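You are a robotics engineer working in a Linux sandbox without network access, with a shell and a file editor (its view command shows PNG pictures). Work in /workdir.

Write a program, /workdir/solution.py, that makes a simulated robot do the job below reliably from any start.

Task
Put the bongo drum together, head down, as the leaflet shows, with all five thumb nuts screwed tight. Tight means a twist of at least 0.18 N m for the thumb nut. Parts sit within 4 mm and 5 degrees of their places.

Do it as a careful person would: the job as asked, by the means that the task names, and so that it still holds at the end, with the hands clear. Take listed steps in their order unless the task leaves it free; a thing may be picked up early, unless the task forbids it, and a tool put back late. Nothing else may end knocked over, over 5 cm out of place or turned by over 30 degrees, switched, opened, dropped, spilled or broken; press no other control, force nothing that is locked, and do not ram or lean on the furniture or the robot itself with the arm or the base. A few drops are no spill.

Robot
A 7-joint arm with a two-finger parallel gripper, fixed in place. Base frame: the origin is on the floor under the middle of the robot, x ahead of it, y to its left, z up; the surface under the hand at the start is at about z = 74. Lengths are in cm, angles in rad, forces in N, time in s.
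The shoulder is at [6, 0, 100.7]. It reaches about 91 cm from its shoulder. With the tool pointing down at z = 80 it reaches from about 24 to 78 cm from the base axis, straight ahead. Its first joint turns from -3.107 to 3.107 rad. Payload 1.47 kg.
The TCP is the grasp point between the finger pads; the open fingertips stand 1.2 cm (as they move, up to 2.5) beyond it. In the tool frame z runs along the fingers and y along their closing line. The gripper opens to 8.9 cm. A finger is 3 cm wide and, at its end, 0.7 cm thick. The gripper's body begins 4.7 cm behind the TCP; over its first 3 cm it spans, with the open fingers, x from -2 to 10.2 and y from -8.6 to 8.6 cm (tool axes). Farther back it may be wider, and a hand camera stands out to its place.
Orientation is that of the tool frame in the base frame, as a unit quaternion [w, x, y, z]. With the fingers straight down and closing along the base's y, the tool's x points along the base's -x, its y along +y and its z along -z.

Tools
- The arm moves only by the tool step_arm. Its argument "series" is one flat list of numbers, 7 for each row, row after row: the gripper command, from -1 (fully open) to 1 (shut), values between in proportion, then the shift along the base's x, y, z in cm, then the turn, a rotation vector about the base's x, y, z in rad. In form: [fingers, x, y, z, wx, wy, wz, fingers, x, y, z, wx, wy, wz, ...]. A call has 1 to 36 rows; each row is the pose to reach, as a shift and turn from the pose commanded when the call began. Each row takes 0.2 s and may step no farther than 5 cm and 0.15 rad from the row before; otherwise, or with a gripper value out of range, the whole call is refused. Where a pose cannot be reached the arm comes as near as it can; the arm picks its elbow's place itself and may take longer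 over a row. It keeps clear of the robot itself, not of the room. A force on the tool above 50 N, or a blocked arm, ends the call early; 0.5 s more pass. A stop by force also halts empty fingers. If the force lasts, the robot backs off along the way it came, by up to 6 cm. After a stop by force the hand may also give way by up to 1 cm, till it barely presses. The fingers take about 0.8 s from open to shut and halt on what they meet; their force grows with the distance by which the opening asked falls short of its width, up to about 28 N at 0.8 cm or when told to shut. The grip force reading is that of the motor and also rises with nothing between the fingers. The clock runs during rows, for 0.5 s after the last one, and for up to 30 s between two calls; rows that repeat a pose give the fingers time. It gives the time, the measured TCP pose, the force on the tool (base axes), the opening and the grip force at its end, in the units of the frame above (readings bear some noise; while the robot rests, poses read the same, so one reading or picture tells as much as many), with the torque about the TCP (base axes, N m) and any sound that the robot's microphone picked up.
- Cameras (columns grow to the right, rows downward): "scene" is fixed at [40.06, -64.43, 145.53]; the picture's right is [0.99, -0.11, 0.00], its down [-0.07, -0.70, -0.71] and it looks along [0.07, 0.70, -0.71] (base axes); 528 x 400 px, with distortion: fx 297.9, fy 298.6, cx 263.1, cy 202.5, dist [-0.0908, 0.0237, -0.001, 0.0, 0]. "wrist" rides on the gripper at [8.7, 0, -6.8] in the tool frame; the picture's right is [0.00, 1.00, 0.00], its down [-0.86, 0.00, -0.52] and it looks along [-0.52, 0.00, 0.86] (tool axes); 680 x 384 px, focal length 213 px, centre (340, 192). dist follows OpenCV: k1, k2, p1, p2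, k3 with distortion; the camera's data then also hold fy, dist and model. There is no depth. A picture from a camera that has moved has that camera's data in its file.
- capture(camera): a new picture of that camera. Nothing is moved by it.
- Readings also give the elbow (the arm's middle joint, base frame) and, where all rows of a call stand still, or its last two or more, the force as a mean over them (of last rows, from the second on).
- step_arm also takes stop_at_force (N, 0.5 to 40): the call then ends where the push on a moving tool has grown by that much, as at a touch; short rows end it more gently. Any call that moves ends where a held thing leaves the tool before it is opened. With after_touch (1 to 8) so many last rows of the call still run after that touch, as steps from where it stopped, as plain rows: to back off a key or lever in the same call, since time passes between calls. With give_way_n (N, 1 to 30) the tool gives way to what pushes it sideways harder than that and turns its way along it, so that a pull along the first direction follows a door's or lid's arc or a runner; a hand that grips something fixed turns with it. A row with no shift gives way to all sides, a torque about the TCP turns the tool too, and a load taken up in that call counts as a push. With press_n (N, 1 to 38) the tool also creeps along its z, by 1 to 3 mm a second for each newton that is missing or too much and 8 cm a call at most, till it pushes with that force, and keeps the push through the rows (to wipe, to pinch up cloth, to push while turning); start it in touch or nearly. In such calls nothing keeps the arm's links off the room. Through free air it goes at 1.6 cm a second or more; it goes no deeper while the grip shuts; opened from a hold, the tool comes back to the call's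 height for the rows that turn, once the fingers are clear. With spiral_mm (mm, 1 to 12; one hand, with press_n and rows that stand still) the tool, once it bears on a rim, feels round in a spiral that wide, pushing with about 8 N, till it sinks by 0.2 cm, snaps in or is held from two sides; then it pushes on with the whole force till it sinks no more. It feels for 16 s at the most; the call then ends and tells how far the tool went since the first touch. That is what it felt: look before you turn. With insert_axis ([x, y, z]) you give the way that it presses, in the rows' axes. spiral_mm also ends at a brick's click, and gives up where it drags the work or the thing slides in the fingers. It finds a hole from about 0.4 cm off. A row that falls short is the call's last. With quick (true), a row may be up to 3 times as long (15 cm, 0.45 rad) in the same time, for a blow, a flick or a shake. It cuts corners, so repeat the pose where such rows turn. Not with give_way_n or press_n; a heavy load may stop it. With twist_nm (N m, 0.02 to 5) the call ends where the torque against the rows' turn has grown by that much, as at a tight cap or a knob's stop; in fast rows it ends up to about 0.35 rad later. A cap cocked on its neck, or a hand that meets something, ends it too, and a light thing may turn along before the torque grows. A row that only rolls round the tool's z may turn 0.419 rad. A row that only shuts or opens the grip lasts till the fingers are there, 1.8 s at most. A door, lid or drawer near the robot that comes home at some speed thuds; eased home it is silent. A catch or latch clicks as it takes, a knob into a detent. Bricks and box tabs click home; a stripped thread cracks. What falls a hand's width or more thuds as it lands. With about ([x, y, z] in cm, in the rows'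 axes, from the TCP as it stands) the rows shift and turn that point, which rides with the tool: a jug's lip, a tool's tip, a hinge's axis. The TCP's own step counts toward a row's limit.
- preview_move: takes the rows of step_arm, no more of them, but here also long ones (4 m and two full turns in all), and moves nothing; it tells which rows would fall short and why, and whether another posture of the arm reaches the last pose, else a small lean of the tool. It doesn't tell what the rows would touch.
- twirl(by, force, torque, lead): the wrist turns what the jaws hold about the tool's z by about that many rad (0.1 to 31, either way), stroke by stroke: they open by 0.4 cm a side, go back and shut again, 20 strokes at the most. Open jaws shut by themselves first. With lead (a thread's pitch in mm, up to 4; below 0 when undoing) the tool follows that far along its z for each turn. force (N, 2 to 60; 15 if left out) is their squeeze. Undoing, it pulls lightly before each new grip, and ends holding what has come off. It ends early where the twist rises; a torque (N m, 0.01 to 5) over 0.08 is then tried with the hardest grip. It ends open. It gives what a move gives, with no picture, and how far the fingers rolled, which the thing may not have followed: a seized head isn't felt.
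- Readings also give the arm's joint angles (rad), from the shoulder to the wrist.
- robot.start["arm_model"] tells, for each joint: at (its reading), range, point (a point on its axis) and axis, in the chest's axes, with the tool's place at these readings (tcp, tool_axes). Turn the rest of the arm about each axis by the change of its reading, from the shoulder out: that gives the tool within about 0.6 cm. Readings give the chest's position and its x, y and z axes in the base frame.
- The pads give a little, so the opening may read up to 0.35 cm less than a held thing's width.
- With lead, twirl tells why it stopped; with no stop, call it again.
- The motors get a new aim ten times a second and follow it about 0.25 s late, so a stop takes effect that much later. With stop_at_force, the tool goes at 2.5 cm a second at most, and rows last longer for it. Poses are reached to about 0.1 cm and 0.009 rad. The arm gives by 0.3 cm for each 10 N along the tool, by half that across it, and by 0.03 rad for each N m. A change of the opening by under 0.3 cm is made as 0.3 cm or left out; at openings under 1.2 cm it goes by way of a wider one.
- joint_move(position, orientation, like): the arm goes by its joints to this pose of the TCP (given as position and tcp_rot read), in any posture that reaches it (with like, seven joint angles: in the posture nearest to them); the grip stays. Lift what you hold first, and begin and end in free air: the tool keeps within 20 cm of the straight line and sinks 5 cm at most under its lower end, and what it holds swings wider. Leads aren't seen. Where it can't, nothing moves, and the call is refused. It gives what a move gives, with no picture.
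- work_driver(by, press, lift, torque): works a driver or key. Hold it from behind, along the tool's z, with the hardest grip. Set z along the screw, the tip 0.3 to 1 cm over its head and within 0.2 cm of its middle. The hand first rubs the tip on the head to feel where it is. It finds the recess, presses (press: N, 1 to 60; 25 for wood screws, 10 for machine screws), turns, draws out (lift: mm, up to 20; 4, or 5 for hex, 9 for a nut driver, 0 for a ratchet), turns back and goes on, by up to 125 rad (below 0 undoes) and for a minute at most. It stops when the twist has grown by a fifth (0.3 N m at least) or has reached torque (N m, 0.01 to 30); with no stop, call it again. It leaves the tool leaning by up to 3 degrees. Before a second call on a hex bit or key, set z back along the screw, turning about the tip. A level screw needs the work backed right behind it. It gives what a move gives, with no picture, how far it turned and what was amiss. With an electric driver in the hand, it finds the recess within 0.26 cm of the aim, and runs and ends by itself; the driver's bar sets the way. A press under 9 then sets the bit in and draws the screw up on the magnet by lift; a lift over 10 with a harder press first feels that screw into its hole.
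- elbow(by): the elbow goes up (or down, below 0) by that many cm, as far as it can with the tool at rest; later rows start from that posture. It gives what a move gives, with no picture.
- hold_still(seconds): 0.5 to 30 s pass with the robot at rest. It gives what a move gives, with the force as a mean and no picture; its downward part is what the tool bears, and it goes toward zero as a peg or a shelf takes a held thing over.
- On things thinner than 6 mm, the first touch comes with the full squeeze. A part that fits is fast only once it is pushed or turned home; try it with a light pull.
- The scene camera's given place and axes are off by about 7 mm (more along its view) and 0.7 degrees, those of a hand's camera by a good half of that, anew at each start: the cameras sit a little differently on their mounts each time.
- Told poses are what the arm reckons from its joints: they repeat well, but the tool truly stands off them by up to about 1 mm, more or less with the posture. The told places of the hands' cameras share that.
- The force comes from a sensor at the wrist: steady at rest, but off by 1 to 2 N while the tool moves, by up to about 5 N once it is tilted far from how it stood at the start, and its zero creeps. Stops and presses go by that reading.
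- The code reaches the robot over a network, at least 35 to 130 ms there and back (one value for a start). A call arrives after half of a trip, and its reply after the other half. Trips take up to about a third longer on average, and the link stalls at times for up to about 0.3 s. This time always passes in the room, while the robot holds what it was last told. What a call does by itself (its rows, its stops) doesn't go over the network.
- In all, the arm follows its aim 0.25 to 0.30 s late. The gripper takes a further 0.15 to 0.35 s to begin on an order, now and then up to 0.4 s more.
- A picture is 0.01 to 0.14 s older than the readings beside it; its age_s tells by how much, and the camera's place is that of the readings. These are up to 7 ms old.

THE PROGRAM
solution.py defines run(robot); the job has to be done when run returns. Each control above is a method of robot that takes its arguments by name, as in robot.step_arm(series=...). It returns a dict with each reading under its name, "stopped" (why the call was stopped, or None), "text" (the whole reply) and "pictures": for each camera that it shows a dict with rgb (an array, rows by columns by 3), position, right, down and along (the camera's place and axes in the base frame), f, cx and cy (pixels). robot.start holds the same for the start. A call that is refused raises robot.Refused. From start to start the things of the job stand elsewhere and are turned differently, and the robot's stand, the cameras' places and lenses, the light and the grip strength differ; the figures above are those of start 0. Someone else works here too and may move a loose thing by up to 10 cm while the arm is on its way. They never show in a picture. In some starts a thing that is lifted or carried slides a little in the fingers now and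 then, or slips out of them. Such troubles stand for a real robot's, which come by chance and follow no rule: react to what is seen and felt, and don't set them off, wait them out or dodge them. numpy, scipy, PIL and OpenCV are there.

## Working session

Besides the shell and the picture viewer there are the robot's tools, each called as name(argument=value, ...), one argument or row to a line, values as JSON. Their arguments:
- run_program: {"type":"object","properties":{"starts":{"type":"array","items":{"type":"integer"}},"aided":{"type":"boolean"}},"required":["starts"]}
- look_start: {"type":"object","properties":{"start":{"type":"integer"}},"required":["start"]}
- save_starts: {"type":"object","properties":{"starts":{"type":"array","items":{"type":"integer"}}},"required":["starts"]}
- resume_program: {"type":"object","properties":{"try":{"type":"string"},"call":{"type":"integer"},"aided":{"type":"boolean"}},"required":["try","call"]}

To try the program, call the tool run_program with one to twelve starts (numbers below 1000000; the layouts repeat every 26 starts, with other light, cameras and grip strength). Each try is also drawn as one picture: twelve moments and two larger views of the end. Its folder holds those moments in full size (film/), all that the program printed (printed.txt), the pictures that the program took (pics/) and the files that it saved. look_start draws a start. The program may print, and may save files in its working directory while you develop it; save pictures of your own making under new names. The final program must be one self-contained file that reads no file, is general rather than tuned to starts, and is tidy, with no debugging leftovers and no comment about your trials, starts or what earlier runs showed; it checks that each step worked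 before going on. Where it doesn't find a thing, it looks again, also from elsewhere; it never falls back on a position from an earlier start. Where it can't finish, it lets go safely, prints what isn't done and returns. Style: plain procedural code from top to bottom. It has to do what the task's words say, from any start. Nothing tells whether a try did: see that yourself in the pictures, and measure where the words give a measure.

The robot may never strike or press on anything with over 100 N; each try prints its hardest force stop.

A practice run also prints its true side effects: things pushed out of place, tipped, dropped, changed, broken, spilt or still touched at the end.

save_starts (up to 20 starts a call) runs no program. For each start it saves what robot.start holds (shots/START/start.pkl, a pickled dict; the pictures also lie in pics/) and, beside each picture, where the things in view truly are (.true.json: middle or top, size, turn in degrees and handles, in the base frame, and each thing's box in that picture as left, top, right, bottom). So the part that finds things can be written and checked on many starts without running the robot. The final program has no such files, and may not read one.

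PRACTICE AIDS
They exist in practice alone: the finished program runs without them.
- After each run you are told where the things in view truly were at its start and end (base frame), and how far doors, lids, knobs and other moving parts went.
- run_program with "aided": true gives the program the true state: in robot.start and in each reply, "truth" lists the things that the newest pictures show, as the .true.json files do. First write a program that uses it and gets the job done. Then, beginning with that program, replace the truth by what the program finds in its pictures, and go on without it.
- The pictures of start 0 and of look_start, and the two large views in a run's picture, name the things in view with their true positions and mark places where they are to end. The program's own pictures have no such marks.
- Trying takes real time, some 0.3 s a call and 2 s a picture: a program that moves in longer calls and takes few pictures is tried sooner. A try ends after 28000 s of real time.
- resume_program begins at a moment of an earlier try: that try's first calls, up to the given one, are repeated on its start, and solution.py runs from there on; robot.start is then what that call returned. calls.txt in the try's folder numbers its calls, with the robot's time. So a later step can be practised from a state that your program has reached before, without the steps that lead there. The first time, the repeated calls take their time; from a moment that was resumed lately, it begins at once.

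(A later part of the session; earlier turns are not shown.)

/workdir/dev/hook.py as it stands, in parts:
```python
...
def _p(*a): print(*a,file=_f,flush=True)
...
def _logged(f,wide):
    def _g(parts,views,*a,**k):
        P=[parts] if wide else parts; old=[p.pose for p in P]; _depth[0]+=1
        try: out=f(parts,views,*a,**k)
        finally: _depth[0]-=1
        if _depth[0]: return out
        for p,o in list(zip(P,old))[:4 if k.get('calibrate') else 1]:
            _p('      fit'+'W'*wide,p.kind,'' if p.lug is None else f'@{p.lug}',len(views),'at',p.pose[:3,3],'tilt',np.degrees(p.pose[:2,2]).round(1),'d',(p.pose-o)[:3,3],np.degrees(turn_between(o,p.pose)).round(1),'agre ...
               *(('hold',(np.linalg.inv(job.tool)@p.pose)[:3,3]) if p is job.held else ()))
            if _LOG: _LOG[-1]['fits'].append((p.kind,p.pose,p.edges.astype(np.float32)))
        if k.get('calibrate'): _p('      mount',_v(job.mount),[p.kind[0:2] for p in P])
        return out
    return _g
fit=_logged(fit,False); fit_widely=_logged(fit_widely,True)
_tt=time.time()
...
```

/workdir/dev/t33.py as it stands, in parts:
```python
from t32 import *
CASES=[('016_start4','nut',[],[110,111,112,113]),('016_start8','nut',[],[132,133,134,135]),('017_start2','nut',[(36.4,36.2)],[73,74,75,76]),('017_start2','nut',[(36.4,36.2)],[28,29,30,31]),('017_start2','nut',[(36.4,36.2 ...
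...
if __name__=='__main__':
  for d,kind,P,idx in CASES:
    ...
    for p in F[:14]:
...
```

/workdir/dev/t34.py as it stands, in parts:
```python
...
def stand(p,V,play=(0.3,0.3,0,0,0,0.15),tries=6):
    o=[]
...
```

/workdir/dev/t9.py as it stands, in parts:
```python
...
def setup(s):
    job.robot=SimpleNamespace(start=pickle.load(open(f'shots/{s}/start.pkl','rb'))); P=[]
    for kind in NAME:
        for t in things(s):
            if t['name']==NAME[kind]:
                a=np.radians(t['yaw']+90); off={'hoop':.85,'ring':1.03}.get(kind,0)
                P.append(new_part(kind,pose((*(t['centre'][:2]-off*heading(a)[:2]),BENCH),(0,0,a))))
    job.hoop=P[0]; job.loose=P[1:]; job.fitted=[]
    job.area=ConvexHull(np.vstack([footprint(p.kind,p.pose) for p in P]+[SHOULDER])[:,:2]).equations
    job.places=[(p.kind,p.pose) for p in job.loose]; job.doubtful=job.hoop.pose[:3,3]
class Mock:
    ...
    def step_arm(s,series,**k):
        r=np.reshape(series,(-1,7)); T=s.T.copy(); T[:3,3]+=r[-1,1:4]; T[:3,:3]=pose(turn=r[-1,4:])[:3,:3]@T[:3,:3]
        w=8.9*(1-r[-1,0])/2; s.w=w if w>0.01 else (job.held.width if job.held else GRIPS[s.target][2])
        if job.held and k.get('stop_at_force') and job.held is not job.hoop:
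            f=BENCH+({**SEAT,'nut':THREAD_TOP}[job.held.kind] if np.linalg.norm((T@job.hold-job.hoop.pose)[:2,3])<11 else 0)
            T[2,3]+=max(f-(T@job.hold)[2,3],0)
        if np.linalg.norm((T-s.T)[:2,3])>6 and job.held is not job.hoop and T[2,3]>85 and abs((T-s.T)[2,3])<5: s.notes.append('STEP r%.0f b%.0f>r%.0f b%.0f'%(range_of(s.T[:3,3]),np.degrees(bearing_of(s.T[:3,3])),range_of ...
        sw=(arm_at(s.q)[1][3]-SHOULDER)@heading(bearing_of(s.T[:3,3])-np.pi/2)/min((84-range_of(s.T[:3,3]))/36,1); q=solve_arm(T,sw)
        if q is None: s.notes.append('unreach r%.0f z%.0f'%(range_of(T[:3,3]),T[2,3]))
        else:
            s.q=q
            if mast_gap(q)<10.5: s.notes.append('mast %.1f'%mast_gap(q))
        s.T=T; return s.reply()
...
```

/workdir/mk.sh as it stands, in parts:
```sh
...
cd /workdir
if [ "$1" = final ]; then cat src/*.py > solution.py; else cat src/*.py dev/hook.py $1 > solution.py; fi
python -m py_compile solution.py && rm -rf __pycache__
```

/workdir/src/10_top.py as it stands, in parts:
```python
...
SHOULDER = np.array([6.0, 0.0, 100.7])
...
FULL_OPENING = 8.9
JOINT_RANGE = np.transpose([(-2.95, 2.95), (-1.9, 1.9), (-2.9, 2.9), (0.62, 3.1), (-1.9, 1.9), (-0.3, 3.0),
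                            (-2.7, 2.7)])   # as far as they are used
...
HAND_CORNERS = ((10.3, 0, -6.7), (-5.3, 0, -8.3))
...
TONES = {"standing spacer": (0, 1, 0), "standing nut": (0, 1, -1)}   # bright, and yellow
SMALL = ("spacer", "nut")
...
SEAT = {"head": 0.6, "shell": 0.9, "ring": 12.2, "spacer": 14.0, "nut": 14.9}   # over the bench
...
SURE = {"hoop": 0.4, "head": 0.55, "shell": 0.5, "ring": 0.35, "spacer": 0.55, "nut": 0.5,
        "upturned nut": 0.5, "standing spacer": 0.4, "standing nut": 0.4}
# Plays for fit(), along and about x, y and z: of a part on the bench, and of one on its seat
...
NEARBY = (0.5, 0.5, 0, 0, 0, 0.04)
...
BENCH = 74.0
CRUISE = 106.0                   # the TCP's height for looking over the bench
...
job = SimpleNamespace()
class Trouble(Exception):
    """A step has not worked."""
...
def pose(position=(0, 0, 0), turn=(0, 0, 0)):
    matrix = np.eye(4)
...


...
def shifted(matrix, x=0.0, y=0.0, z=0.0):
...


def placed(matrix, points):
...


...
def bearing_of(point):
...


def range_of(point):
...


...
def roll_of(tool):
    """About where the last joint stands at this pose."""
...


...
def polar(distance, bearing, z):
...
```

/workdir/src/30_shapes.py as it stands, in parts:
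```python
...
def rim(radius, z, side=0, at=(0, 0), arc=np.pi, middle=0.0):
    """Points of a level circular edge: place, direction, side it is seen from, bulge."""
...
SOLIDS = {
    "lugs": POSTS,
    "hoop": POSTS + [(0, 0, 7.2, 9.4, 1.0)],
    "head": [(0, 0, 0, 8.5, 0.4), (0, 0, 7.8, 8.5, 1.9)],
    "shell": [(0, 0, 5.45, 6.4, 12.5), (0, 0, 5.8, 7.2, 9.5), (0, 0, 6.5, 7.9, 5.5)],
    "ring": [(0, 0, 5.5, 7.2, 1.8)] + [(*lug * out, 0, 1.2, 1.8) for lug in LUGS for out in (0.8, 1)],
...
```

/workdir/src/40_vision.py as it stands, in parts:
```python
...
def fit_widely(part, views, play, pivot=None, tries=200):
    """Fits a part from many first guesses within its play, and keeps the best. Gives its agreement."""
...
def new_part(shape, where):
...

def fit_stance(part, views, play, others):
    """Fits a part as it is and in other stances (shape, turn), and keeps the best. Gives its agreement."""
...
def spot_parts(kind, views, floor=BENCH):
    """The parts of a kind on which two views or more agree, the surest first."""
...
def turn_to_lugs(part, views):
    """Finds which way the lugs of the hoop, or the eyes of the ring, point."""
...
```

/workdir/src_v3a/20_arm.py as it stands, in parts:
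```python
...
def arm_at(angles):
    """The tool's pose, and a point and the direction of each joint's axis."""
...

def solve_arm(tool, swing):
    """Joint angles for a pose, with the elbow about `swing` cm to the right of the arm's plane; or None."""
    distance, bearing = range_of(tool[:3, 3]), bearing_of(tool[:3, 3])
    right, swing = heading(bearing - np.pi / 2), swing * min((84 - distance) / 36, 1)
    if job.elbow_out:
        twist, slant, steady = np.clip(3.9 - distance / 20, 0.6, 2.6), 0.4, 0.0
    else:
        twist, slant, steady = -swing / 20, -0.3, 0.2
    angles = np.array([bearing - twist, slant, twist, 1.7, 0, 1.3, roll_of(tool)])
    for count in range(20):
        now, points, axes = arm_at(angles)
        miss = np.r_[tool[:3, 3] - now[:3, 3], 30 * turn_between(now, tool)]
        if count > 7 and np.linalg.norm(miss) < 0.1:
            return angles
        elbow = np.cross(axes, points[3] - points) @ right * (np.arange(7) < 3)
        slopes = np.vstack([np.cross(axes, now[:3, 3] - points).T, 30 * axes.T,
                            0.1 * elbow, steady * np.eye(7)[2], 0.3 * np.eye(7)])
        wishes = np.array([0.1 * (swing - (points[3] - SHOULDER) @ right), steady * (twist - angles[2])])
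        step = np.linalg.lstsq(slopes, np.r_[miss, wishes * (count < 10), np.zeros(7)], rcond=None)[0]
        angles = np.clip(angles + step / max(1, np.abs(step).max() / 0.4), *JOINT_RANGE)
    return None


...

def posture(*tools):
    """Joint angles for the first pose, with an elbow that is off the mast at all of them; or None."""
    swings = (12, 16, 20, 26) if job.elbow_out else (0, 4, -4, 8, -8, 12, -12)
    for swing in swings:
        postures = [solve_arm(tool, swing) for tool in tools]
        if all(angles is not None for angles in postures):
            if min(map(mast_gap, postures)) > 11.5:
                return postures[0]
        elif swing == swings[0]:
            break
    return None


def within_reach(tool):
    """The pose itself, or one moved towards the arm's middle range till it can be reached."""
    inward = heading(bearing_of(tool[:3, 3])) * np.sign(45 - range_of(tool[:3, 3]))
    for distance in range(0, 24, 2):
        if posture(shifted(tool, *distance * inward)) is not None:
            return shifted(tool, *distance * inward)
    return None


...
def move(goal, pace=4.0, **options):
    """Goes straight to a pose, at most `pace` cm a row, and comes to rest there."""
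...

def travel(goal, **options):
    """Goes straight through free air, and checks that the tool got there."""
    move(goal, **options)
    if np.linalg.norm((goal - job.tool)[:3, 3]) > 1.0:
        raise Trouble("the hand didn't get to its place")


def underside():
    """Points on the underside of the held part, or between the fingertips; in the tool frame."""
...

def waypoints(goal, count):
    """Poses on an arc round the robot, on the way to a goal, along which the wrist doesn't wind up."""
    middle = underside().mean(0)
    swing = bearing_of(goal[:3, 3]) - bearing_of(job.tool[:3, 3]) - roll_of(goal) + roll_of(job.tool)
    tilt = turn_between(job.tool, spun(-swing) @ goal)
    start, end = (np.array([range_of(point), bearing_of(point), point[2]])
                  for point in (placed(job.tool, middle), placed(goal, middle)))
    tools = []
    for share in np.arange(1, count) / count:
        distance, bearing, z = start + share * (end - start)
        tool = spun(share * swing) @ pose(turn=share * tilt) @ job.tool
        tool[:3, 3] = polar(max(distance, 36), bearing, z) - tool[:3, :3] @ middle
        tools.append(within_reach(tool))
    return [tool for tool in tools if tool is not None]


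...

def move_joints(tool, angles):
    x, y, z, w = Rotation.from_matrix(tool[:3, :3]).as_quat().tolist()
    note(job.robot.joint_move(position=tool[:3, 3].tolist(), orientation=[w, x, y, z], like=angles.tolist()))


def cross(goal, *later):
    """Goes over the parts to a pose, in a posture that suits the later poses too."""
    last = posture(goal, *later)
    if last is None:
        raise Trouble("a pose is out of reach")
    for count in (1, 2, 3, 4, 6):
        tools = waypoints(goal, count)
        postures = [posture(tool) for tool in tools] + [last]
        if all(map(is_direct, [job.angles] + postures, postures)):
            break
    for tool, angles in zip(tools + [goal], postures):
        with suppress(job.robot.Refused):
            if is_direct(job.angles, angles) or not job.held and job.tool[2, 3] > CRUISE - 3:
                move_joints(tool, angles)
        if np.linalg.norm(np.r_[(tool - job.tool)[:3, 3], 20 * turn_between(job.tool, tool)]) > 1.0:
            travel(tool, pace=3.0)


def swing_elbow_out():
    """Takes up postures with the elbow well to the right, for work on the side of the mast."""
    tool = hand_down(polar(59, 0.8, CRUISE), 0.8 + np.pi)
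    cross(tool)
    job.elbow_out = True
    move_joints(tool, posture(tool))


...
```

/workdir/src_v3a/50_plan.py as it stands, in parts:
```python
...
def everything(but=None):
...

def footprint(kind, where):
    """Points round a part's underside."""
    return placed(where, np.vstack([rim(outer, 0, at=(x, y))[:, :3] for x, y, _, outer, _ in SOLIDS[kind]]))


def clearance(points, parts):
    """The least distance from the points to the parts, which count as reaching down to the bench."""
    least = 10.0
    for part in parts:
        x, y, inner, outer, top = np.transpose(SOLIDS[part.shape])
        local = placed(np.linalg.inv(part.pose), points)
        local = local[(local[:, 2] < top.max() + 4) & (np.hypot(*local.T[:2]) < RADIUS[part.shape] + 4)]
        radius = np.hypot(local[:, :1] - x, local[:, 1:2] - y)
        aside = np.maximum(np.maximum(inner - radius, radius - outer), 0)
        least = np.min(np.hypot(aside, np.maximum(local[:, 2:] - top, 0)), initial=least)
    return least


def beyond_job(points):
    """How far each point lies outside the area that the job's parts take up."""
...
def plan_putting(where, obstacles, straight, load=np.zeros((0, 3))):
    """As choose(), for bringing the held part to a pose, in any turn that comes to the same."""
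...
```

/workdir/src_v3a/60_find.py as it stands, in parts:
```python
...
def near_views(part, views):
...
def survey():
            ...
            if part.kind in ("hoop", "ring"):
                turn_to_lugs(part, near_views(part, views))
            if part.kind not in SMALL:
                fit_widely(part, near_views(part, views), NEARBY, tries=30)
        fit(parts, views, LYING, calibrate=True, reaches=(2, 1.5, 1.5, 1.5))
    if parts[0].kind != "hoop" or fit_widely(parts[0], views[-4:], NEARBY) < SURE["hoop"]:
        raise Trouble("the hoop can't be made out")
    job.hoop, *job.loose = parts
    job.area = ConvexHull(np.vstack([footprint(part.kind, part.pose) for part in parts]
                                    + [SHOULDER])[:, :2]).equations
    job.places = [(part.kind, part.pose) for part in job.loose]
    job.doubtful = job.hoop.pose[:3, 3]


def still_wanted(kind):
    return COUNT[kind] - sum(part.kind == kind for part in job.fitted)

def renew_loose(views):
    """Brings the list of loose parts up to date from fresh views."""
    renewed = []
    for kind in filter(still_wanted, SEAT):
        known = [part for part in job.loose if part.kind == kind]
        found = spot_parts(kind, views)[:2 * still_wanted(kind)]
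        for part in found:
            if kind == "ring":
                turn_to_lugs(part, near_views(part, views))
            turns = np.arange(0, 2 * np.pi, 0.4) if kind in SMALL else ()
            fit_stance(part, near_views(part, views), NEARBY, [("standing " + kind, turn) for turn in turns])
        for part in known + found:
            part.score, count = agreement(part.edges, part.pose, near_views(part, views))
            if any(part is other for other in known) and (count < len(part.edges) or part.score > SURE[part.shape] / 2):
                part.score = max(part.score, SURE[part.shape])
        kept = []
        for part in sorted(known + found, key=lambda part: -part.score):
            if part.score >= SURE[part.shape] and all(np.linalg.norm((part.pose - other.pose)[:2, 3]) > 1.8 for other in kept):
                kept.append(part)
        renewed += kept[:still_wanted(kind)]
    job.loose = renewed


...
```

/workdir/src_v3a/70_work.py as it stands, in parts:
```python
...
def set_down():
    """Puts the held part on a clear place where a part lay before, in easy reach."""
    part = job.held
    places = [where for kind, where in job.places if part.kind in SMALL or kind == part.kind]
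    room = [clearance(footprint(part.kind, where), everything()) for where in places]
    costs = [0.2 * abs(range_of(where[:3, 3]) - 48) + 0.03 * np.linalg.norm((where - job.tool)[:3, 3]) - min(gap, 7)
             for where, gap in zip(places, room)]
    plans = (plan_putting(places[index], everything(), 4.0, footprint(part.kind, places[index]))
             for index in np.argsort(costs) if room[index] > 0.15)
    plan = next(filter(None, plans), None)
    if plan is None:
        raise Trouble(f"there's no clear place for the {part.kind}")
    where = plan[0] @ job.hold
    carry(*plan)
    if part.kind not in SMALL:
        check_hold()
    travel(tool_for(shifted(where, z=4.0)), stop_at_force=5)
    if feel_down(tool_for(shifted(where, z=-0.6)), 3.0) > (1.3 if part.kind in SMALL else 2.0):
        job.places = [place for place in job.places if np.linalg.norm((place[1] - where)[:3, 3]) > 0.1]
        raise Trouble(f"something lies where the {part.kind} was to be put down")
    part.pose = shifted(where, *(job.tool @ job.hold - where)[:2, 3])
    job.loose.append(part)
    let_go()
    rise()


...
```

```bash
cd /workdir && cat > dev/t35.py <<'E'
# false standing candidates
from t34 import *
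for d in sys.argv[1:]:
    L=LL(d); n=max(i for i,e in enumerate(L) if 'survey' in e['where'])+1
    k=[i for i,e in enumerate(L) if len(e['fitted'])>=9 and 'measure_drum' in e['where']]
    for idx in [range(n)]+([k[:3]] if k else []):
      ref=L[max(idx)+(idx[0]==0)]; 
      for i in idx: L[i]['mount']=ref['mount']
      V=VV(d,idx); P=[new_part(k_,p) for k_,p in ref['parts']]; P0=[new_part(k_,p) for k_,p in L[n]['parts']]
      job.area=ConvexHull(np.vstack([footprint(p.kind,p.pose) for p in P0]+[SHOULDER])[:,:2]).equations
      for kind in SMALL:
        F=spot_parts('standing '+kind,V); n0=len(F)
        F=[p for p in F if beyond_job(p.pose[None,:3,3])[0]<15 and range_of(p.pose[:3,3])>15 and clearance(p.pose[None,:3,3],P)>0.7]
        o=[]
        for p in F[:25]:
            s,q,b=stand(p,near_views(p,V),tries=4)
            if s>0.3: o.append('%.2f@%s n%d sp%.2f out%.0f'%(s,p.pose[:2,3].round(0),len(p.seen),np.std([o.spot for o in p.seen],0).max(),beyond_job(p.pose[None,:3,3])[0]))
        print(d,len(V),kind,n0,len(F),o,flush=True)
E
(python dev/t35.py 016_start0 016_start11 016_start12 016_start15 016_start17 016_start19 > /tmp/a.txt &  python dev/t35.py 016_start24 016_start25 016_start4 016_start6 016_start7 016_start8 > /tmp/b.txt; wait); cat /tmp/a.txt /tmp/b.txt
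```

```text
016_start0 21 spacer 98 36 ['0.45@[66. 50.] n3 sp0.65 out13']
016_start0 21 nut 5 0 []
016_start11 21 spacer 76 24 ['0.35@[61. 66.] n4 sp0.82 out15', '0.36@[61. 62.] n2 sp0.62 out12', '0.30@[63. 61.] n2 sp0.57 out13']
016_start11 21 nut 5 0 []
016_start11 3 spacer 6 3 []
016_start11 3 nut 1 0 []
016_start12 21 spacer 86 37 ['0.38@[-12.  89.] n3 sp0.73 out14', '0.37@[30. 86.] n3 sp0.45 out12', '0.31@[-31.  75.] n2 sp0.82 out3']
016_start12 21 nut 7 1 []
016_start12 3 spacer 12 8 []
016_start12 3 nut 2 0 []
016_start15 21 spacer 103 35 ['0.32@[ 70. -34.] n2 sp0.77 out11', '0.48@[ 73. -35.] n2 sp0.35 out15', '0.32@[ 44. -29.] n3 sp0.93 out-14']
016_start15 21 nut 7 0 []
016_start15 3 spacer 6 2 []
016_start15 3 nut 2 0 []
016_start17 21 spacer 107 35 ['0.31@[ 54. -59.] n5 sp0.68 out-2']
016_start17 21 nut 5 0 []
016_start17 3 spacer 12 5 ['0.34@[ 71. -16.] n2 sp0.81 out10']
016_start17 3 nut 2 0 []
016_start19 21 spacer 85 32 ['0.39@[89. 39.] n3 sp0.33 out14']
016_start19 21 nut 6 0 []
016_start19 3 spacer 8 3 ['0.50@[63. 61.] n2 sp0.65 out13']
016_start19 3 nut 3 0 []
016_start24 21 spacer 85 30 ['0.31@[17. 80.] n3 sp1.02 out14', '0.45@[-8. 78.] n3 sp1.18 out12', '0.32@[ 0. 80.] n4 sp1.02 out14', '0.38@[34. 75.] n3 sp0.66 out10', '0.32@[-34.  58.] n2 sp0.68 out4']
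016_start24 21 nut 7 0 []
016_start24 3 spacer 4 2 []
016_start24 3 nut 2 0 []
016_start25 21 spacer 90 29 ['0.43@[ 75. -23.] n2 sp0.18 out14', '0.31@[ 68. -25.] n3 sp0.17 out8']
016_start25 21 nut 5 0 []
016_start25 3 spacer 9 4 []
016_start25 3 nut 1 0 []
016_start4 21 spacer 102 37 []
016_start4 21 nut 6 0 []
016_start4 3 spacer 7 3 ['0.30@[64. -3.] n2 sp0.70 out4']
016_start4 3 nut 2 0 []
016_start6 21 spacer 85 31 ['0.30@[ 75. -26.] n4 sp0.75 out14', '0.32@[72.  9.] n3 sp0.96 out5']
016_start6 21 nut 5 0 []
016_start6 3 spacer 6 1 []
016_start6 3 nut 2 0 []
016_start7 21 spacer 79 34 ['0.45@[-10.  75.] n3 sp0.89 out10', '0.45@[-1. 78.] n3 sp0.77 out13', '0.45@[-11.  78.] n2 sp0.47 out13', '0.32@[12. 73.] n3 sp1.09 out9']
016_start7 21 nut 7 0 []
016_start8 21 spacer 77 32 ['0.32@[ 5. 86.] n3 sp0.76 out11', '0.30@[ 1. 90.] n2 sp0.31 out14', '0.33@[-7. 90.] n3 sp0.19 out14', '0.38@[-20.  89.] n2 sp0.79 out13']
016_start8 21 nut 7 1 []
016_start8 3 spacer 6 4 []
016_start8 3 nut 2 0 []
```

```bash
cd /workdir && python - <<'E'
def sub(f,a,b):
    s=open(f).read(); assert s.count(a)==1,(f,a,s.count(a)); open(f,'w').write(s.replace(a,b))
def between(f,a,b,new):
    s=open(f).read(); i=s.index(a); j=s.index(b,i); open(f,'w').write(s[:i]+new+s[j:])
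T='src/10_top.py'; A='src/20_arm.py'; P='src/50_plan.py'; F='src/60_find.py'; W='src/70_work.py'
sub(T,'(-1.9, 1.9), (-0.3, 3.0),','(-1.9, 1.9), (-0.3, 2.0),')
sub(T,'"standing spacer": 0.4, "standing nut": 0.4}','"standing spacer": 0.45, "standing nut": 0.52}')
between(F,'def renew_loose','        for part in known + found:','''def find_loose(kind, views):
    """What may be parts of a kind on the bench, each fitted to the views. Small ones may stand on edge."""
    found, sure = spot_parts(kind, views)[:2 * still_wanted(kind)], [job.hoop]
    for part in found:
        if kind == "ring":
            turn_to_lugs(part, near_views(part, views))
        if fit_widely(part, near_views(part, views), NEARBY, tries=30) > 0.8:
            sure.append(part)
    for part in spot_parts("standing " + kind, views) if kind in SMALL else ():
        spot = part.pose[None, :3, 3]
        if beyond_job(spot)[0] < 9 and range_of(spot[0]) > 15 and clearance(spot, sure) > 0.3:
            turns = np.arange(0, np.pi * (1 + (kind == "nut")), 0.4)
            fit_stance(part, near_views(part, views), NEARBY, [(part.shape, turn) for turn in turns])
            found.append(part)
    return found


def renew_loose(views):
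    """Brings the list of loose parts up to date from fresh views."""
    renewed = []
    for kind in filter(still_wanted, SEAT):
        known, found = [part for part in job.loose if part.kind == kind], find_loose(kind, views)
''')
between(F,'    job.area = ConvexHull','    job.doubtful = job.hoop.pose[:3, 3]\n\n\ndef still','''    taken = np.vstack([footprint(part.kind, part.pose) for part in parts])
    grid = np.array(list(product(*map(np.arange, taken.min(0)[:2], taken.max(0)[:2], (3, 3)), [BENCH])))
    job.area = ConvexHull(taken[:, :2]).equations
    job.places = [(part.kind, part.pose) for part in job.loose] + [
        ("spacer", pose(spot)) for spot in grid[beyond_job(grid) < -3]]
    job.area = ConvexHull(np.vstack([taken, SHOULDER])[:, :2]).equations
''')
between(P,'def footprint','def clearance','''def footprint(shape, where):
    """Points all over a part's underside."""
    return placed(where, np.vstack([rim(radius, 0, at=(x, y))[:, :3] for x, y, inner, outer, _ in SOLIDS[shape]
                                    for radius in np.arange(outer, inner, -0.9)]))


''')
# arm
sub(A,'''def solve_arm(tool, swing):
    """Joint angles for a pose, with the elbow about `swing` cm to the right of the arm's plane; or None."""''','''def solve_arm(tool, swing, guess=None):
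    """Joint angles for a pose, with the elbow about `swing` cm to the right of the arm's plane; or None."""''')
sub(A,'''    angles = np.array([bearing - twist, slant, twist, 1.7, 0, 1.3, roll_of(tool)])
''','''    angles = np.array([bearing - twist, slant, twist, 1.7, 0, 1.3, roll_of(tool)]) if guess is None else guess
''')
between(A,'def posture','def within_reach','''def posture(*tools, guess=None):
    """Joint angles for the first pose, from which the others follow smoothly and off the mast; or None."""
    swings = (12, 16, 20, 26) if job.elbow_out else (0, 4, -4, 8, -8, 12, -12)
    for swing in swings:
        first = solve_arm(tools[0], swing, guess)
        postures = [first] + [solve_arm(tool, swing, first) for tool in tools[1:] if first is not None]
        if all(angles is not None and np.abs(angles - first)[4:].max() < 0.8 for angles in postures):
            if min(map(mast_gap, postures)) > 11.5:
                return first
        elif swing == swings[0]:
            break
    return None


''')
between(A,'def waypoints','def move_joints','''def load_at(tool):
    """The middle of what the hand holds, at the height of the lowest point of both."""
    points = placed(tool, np.vstack([HAND_CORNERS, underside()]))
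    return np.r_[points[len(HAND_CORNERS):, :2].mean(0), points[:, 2].min()]


def route(last, count):
    """Postures up to a last one. The joints turn evenly, and the load keeps to an arc round the robot."""
    start, end = (np.array([range_of(point), bearing_of(point), point[2]])
                  for point in (load_at(arm_at(angles)[0]) for angles in (job.angles, last)))
    postures = []
    for share in np.arange(1, count) / count:
        guess = job.angles + share * (last - job.angles)
        tool, (distance, bearing, z) = arm_at(guess)[0], start + share * (end - start)
        angles = posture(shifted(tool, *polar(max(distance, 36), bearing, z) - load_at(tool)), guess=guess)
        postures.append(guess if angles is None else angles)
    return postures + [last]


def is_direct(start, end):
    """Whether the joints can go straight between two postures: no sagging, no wide swing, no mast."""
    way = np.linspace(start, end, 7)
    track = np.array([load_at(arm_at(angles)[0]) for angles in way])
    stray = np.linalg.norm(track - np.linspace(track[0], track[-1], 7), axis=1).max()
    return stray < 5 and track[:, 2].min() > track[[0, -1], 2].min() - 0.6 and min(map(mast_gap, way)) > 9.5


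''')
between(A,'    for count in (1, 2, 3, 4, 6):','def swing_elbow_out','''    for count in (1, 2, 3, 4, 6):
        postures = route(last, count)
        free = count == 6 and not job.held and job.tool[2, 3] > CRUISE - 3
        if free or all(map(is_direct, [job.angles] + postures, postures)):
            with suppress(job.robot.Refused):
                for angles in postures:
                    move_joints(goal if angles is last else arm_at(angles)[0], angles)
                return
    for angles in route(last, 8):
        travel(goal if angles is last else arm_at(angles)[0], pace=3.0)


''')
sub(W,'''    plans = (plan_putting(places[index], everything(), 4.0, footprint(part.kind, places[index]))
             for index in np.argsort(costs) if room[index] > 0.15)''','''    plans = (plan_putting(places[index], everything(), 4.0, footprint(part.kind, places[index]))
             for index in np.argsort(costs)[:100] if room[index] > 0.15)''')
sub(W,'''if np.linalg.norm((place[1] - where)[:3, 3]) > 0.1]''','''if np.linalg.norm((place[1] - where)[:3, 3]) > 3.5]''')
sub(W,'''"""Puts the held part on a clear place where a part lay before, in easy reach."""''','''"""Puts the held part on a clear place in easy reach, within the area where the parts lay."""''')
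s=open('dev/t9.py').read()
s=s.replace('''    job.area=ConvexHull(np.vstack([footprint(p.kind,p.pose) for p in P]+[SHOULDER])[:,:2]).equations
    job.places=[(p.kind,p.pose) for p in job.loose];''','''    taken=np.vstack([footprint(p.kind,p.pose) for p in P]); grid = np.array(list(product(*map(np.arange, taken.min(0)[:2], taken.max(0)[:2], (3, 3)), [BENCH])))
    job.area=ConvexHull(taken[:,:2]).equations
    job.places=[(p.kind,p.pose) for p in job.loose]+[("spacer", pose(spot)) for spot in grid[beyond_job(grid) < -3]]; job.area=ConvexHull(np.vstack([taken,SHOULDER])[:,:2]).equations;''')
s=s.replace("q=solve_arm(T,sw)","q=solve_arm(T,sw,s.q)")
open('dev/t9.py','w').write(s)
E
(B=1 python dev/t9.py 0 1 2 4 5 6 7 8 9 10 11 12 > /tmp/a.txt 2>&1 &  B=1 python dev/t9.py 13 14 15 16 17 18 19 20 21 22 23 24 25 > /tmp/b.txt 2>&1; wait); cat /tmp/a.txt /tmp/b.txt | grep -v "^The drum" | cut -c1-420
```

```text
0 calls 365 joint 163 pull 0.0  6s
1 calls 373 joint 172 pull 0.0 sh:r78,l0.3,g10.0 9s
2 calls 377 joint 176 pull 0.0 indirect r59 b46>r59 b46 5s
4 calls 393 joint 168 pull 0.0 sp:r17,l0.4,g5.3 nu:r21,l0.3,g10.0 14s
5 calls 392 joint 179 pull 0.0 indirect r59 b46>r59 b46 sp:r79,l0.3,g10.0 8s
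6 calls 398 joint 173 pull 0.0 sp:r24,l0.2,g10.0 sp:r20,l0.3,g4.8 15s
7 calls 387 joint 173 pull 0.0 indirect r59 b46>r59 b46 nu:r32,l0.2,g0.9 6s
8 calls 398 joint 175 pull 4.5 indirect r59 b46>r59 b46 nu:r78,l0.3,g10.0 nu:r41,l-0.0,g0.9 9s
9 calls 421 joint 184 pull 0.0 indirect r59 b46>r59 b46 ri:r80,l0.3,g10.0 nu:r44,l-0.0,g0.8 nu:r76,l0.2,g10.0 nu:r65,l0.2,g0.7 9s
10 calls 413 joint 188 pull 0.0 indirect r59 b46>r59 b46 nu:r75,l0.2,g10.0 nu:r79,l0.4,g10.0 10s
11 calls 410 joint 172 pull 0.0 sp:r44,l0.1,g1.0 nu:r83,l0.6,g10.0 nu:r70,l-0.0,g0.7 11s
12 calls 369 joint 168 pull 0.0 indirect r59 b46>r59 b46 6s
13 calls 453 joint 192 pull 0.0 indirect r43 b114>r44 b78 indirect r59 b46>r59 b46 sp:r75,l0.2,g3.1 sp:r85,l0.7,g10.0 sp:r42,l-0.1,g0.7 15s
14 calls 421 joint 184 pull 0.0 indirect r59 b46>r59 b46 sp:r79,l0.3,g10.0 10s
15 calls 396 joint 171 pull 0.0 sp:r19,l-0.3,g2.8 sp:r21,l0.3,g1.4 nu:r25,l-0.0,g0.8 13s
16 calls 382 joint 169 pull 0.0 indirect r40 b-1>r40 b-18 sh:r75,l0.2,g10.0 ri:r79,l0.2,g10.0 8s
17 calls 393 joint 168 pull 0.0 sp:r24,l0.2,g2.2 nu:r25,l0.3,g0.7 11s
18 calls 411 joint 186 pull 0.0 indirect r59 b46>r59 b46 sp:r83,l0.6,g10.0 11s
19 calls 412 joint 178 pull 4.7 ri:r81,l0.3,g10.0 sp:r45,l0.8,g0.7 nu:r48,l0.2,g0.6 9s
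20 calls 402 joint 177 pull 0.0 indirect r59 b46>r59 b46 sp:r75,l0.2,g10.0 8s
21 calls 398 joint 173 pull 0.0 sp:r21,l0.3,g4.0 sp:r23,l0.2,g2.3 11s
22 calls 403 joint 178 pull 0.0 indirect r59 b46>r59 b46 7s
23 calls 370 joint 169 pull 0.0 indirect r59 b46>r59 b46 5s
24 calls 373 joint 172 pull 0.0 indirect r59 b46>r59 b46 sp:r38,l-0.0,g0.9 6s
25 calls 398 joint 173 pull 0.0 sp:r22,l0.4,g1.7 nu:r45,l-0.0,g0.6 9s
```

```bash
cd /workdir && python - <<'E'
def sub(f,a,b):
    s=open(f).read(); assert s.count(a)==1,(f,a,s.count(a)); open(f,'w').write(s.replace(a,b))
A='src/20_arm.py'
sub(A,'''def travel(goal, **options):
    """Goes straight through free air, and checks that the tool got there."""
    move(goal, **options)
    if np.linalg.norm((goal - job.tool)[:3, 3]) > 1.0:
        raise Trouble("the hand didn't get to its place")
''','''def check_arrival(goal):
    if np.linalg.norm((goal - job.tool)[:3, 3]) > 1.0:
        raise Trouble("the hand didn't get to its place")


def travel(goal, **options):
    """Goes straight through free air."""
    move(goal, **options)
    check_arrival(goal)
''')
sub(A,'''like=angles.tolist()))
''','''like=angles.tolist()))
    check_arrival(tool)
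''')
E
(python dev/t30.py 0 1 2 4 5 6 7 8 9 10 11 12 > /tmp/a.txt 2>&1 &  python dev/t30.py 13 14 15 16 17 18 19 20 21 22 23 24 25 > /tmp/b.txt 2>&1; wait); cat /tmp/a.txt /tmp/b.txt | python -c "
import sys,re
for l in sys.stdin:
    a=l.split(' [')[0].split(' | '); print(a[0].split()[0], [x for x in a if 'FAIL' in x or re.search(r' \d+s$',x) or abs(eval(re.search(r' (-?[\d.]+)>(-?[\d.]+)',x).expand(r'(\1)-(\2)')))<1.35], l[l.index(' ['):].strip()[:300])
"
```

```text
0 ['0 sts r35 -0.0>1.0 r47', 'sts r34 -0.0>1.0 r47', 'sts r29 -0.0>1.0 r47', 'sts r44 -0.0>1.0 r47', 'sts r49 -0.0>1.0 r49', 'stn r57 -0.0>-0.6 r47', 'stn r41 -0.0>-0.6 r47'] ['unreach r47 z77']
1 ['1 sts r40 0.2>-0.6 r48', 'sts r37 0.0>1.0 r49', 'sts r45 -0.0>1.0 r49', 'sts r49 -0.0>1.0 r48', 'sts r58 -0.0>1.0 r49', 'stn r40 -0.0>1.0 r48', 'stn r53 -0.0>1.0 r49'] []
2 ['2 sts r59 0.0>1.0 r47', 'sts r43 0.3>-0.6 r47', 'sts r67 -0.0>1.0 r47', 'sts r43 -0.0>1.0 r47', 'sts r64 -0.0>1.0 r47', 'stn r48 0.0>1.0 r47', 'stn r58 -0.0>1.0 r47'] []
4 ['4 sts r31 -0.0>1.0 r48', 'sts r63 -0.0>1.0 r47', 'sts r33 -0.0>1.0 r48', 'sts r47 -0.0>1.0 r48', 'stn r41 -0.0>1.0 r48', 'stn r50 -0.0>-0.6 r49'] []
5 ['5 sts r38 -0.0>1.0 r49', 'sts r52 -0.0>1.0 r49', 'sts r44 -0.0>1.0 r47', "standing spacer r79 FAIL there's no way to take the spacer", 'sts r68 0.4>-0.6 r49', 'stn r60 -0.0>-0.6 r54'] []
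6 ['6 sts r24 0.3>-0.6 r48', 'sts r20 -0.3>1.0 r48', 'sts r48 -0.0>1.0 r48', 'sts r49 -0.0>1.0 r48', 'sts r44 -0.0>1.0 r48', 'stn r59 -0.0>-0.6 r48', 'stn r65 -0.0>1.0 r48', 'stn r43 -0.0>-0.6 r48'] []
7 ['7 sts r43 -0.0>1.0 r48', 'sts r60 -0.0>1.0 r49', 'sts r48 -0.0>1.0 r47', 'sts r61 -0.0>1.0 r47', 'sts r47 -0.0>1.0 r48', 'stn r36 -0.0>-0.6 r47', 'upn r32 0.1>1.0 r48', 'stn r64 -0.0>-0.6 r49'] []
8 ['8 sts r41 -0.0>1.0 r48', 'sts r57 -0.0>1.0 r47', 'sts r53 0.4>-0.6 r47', 'sts r57 -0.0>1.0 r47', 'sts r65 -0.0>1.0 r53', 'stn r41 -0.0>-0.6 r48'] []
9 ['9 sts r47 0.4>-0.6 r48', 'sts r40 -0.0>1.0 r48', 'sts r70 -0.0>1.0 r48', 'sts r61 -0.0>1.0 r48', 'sts r67 -0.0>1.0 r48', 'stn r51 -0.0>1.0 r48', 'stn r72 0.1>1.0 r48', 'stn r76 0.3>1.0 r48'] []
10 ['10 sts r69 -0.0>1.0 r49', 'sts r40 -0.0>1.0 r49', 'sts r56 -0.0>1.0 r49', 'sts r50 -0.0>1.0 r48', 'sts r61 -0.0>1.0 r49'] ['STEP r78 b44>r75 b50', 'STEP r75 b50>r71 b57', 'STEP r71 b57>r68 b63', 'STEP r68 b63>r64 b70', 'STEP r64 b70>r60 b78', 'STEP r60 b78>r56 b85', 'STEP r56 b85>r51 b93', 'STEP r51 b93>r47 b101']
11 ['11 sts r44 0.3>-0.6 r47', 'sts r58 -0.0>1.0 r47', 'sts r54 0.0>1.0 r53', 'sts r39 -0.0>1.0 r47', "standing spacer r40 FAIL there's no way to take the spacer", 'stn r70 0.6>1.0 r48', 'stn r65 -0.0>-0.6 r47', 'stn r64 -0.0>1.0 r47'] []
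12 ['12 sts r50 -0.0>1.0 r47', 'sts r51 -0.0>1.0 r45', 'sts r63 -0.0>1.0 r45', 'sts r65 -0.0>1.0 r45', 'sts r61 -0.0>1.0 r45', 'stn r69 -0.0>1.0 r48'] []
13 ['13 sts r75 0.3>-0.6 r48', 'sts r72 0.1>1.0 r48', 'sts r42 0.6>-0.6 r48', 'sts r53 -0.0>1.0 r48', "standing spacer r85 FAIL there's no way to take the spacer", 'stn r51 -0.0>-0.6 r48', 'stn r58 -0.0>-0.6 r48', 'stn r72 0.1>1.0 r48', 'stn r64 -0.0>1.0 r48'] ['mast 7.8', 'indirect r55 b114>r56 b103', 'indirect r59 b46>r59 b46']
14 ['14 sts r30 -0.0>1.0 r48', 'sts r51 -0.0>1.0 r52', 'sts r79 0.4>-0.6 r53', 'sts r48 -0.0>1.0 r53', 'sts r59 -0.0>1.0 r53', 'stn r72 0.1>1.0 r53', 'stn r56 -0.0>-0.6 r53'] []
15 ['15 sts r19 -0.3>1.0 r48', 'sts r48 -0.0>1.0 r49', "standing spacer r21 FAIL there's no way to take the spacer", 'sts r45 -0.0>1.0 r48', 'sts r50 -0.0>1.0 r48', 'stn r53 -0.0>1.0 r49', 'stn r39 -0.0>-0.6 r48'] []
16 ['16 sts r53 -0.0>1.0 r47', 'sts r45 -0.0>1.0 r47', 'sts r34 -0.0>1.0 r47', 'sts r41 -0.0>1.0 r47', 'sts r63 -0.0>1.0 r47', 'stn r51 -0.0>-0.6 r51', 'stn r73 0.1>-0.6 r50'] ['unreach r48 z77']
17 ['17 sts r47 -0.0>1.0 r49', 'sts r55 -0.3>1.0 r50', 'sts r52 -0.0>1.0 r48', 'sts r24 -0.1>1.0 r48', 'sts r48 0.3>-0.6 r46', 'stn r41 -0.0>-0.6 r50'] []
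18 ['18 sts r59 -0.0>1.0 r55', 'sts r52 -0.0>1.0 r52', 'sts r65 0.0>1.0 r47', 'sts r49 -0.0>1.0 r47', 'sts r83 0.6>-0.6 r47', 'stn r34 0.2>1.0 r47', 'stn r44 -0.0>-0.6 r45'] ['STEP r72 b31>r68 b37', 'STEP r68 b37>r65 b44', 'STEP r65 b44>r61 b50', 'STEP r61 b50>r58 b58', 'STEP r58 b58>r54 b65', 'STEP r54 b65>r50 b73', 'STEP r50 b73>r46 b81', 'STEP r46 b81>r41 b89']
19 ['19 sts r45 0.5>-0.6 r49', 'sts r44 -0.0>1.0 r48', 'sts r40 -0.0>1.0 r49', 'sts r66 -0.0>1.0 r55', 'sts r71 -0.0>1.0 r55', 'stn r55 0.2>-0.6 r52', 'stn r68 0.0>-0.6 r49', 'stn r48 -0.0>1.0 r49'] []
20 ['20 sts r50 -0.1>1.0 r50', 'sts r75 0.2>-0.6 r48', 'sts r53 -0.0>1.0 r53', 'sts r47 -0.0>1.0 r50', 'sts r67 0.0>1.0 r55', 'stn r57 -0.0>1.0 r48', 'stn r48 -0.0>1.0 r53'] []
21 ['21 sts r46 -0.0>1.0 r48', 'sts r42 -0.0>1.0 r48', 'sts r21 -0.3>1.0 r48', 'sts r23 0.3>-0.6 r48', 'sts r65 -0.0>1.0 r47', 'stn r42 -0.0>-0.6 r47', 'stn r35 0.0>-0.6 r48', 'stn r62 -0.0>1.0 r47', 'stn r58 -0.0>-0.6 r47'] ['unreach r47 z77', 'unreach r47 z77']
22 ['22 sts r73 0.1>1.0 r48', 'sts r73 0.1>1.0 r48', 'sts r59 0.3>-0.6 r48', 'sts r50 -0.0>1.0 r48', 'sts r52 0.0>1.0 r48', 'stn r62 -0.0>-0.6 r48'] []
23 ['23 sts r42 -0.0>1.0 r49', 'sts r67 -0.0>1.0 r49', 'sts r59 -0.0>1.0 r49', 'sts r51 -0.0>1.0 r49', 'sts r54 -0.0>1.0 r49', 'stn r56 -0.0>1.0 r49', 'stn r36 0.0>-0.6 r48', 'stn r61 0.0>-0.6 r49'] []
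24 ['24 sts r26 -0.0>1.0 r48', 'sts r38 0.1>1.0 r48', 'sts r41 -0.0>1.0 r49', 'sts r34 -0.0>1.0 r48', 'sts r62 -0.0>1.0 r49', 'stn r43 -0.0>-0.6 r48', 'stn r50 -0.0>1.0 r49'] []
25 ['25 sts r22 0.3>-0.6 r48', 'sts r40 -0.0>1.0 r47', 'sts r63 0.3>-0.6 r49', 'sts r54 -0.0>1.0 r49', 'sts r70 -0.0>1.0 r49', 'stn r51 -0.0>1.0 r47'] []
```

```bash
cd /workdir && python - <<'E'
def sub(f,a,b):
    s=open(f).read(); assert s.count(a)==1,(f,a,s.count(a)); open(f,'w').write(s.replace(a,b))
W='src/70_work.py'
sub(W,'''    costs = [0.2 * abs(range_of(where[:3, 3]) - 48) + 0.03 * np.linalg.norm((where - job.tool)[:3, 3]) - min(gap, 7)
             for where, gap in zip(places, room)]''','''    costs = [0.2 * abs(range_of(where[:3, 3]) - 48) + 8 * max(bearing_of(where[:3, 3]) - 1.5, 0)
             + 0.03 * np.linalg.norm((where - job.tool)[:3, 3]) - min(gap, 7) for where, gap in zip(places, room)]''')
H='dev/hook.py'
sub(H,"fit=_logged(fit,False); fit_widely=_logged(fit_widely,True)","fit=_logged(fit,False); fit_widely=_logged(fit_widely,True); fit_stance=_logged(fit_stance,True)")
sub(H,"_p('      fit'+'W'*wide,p.kind,","if f.__name__=='fit_stance' and out<0.3 and len(views)>1: continue\n            _p('      fit'+'W'*wide,p.shape,")
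E
./mk.sh dev/x4.py
```

```text
(no output)
```

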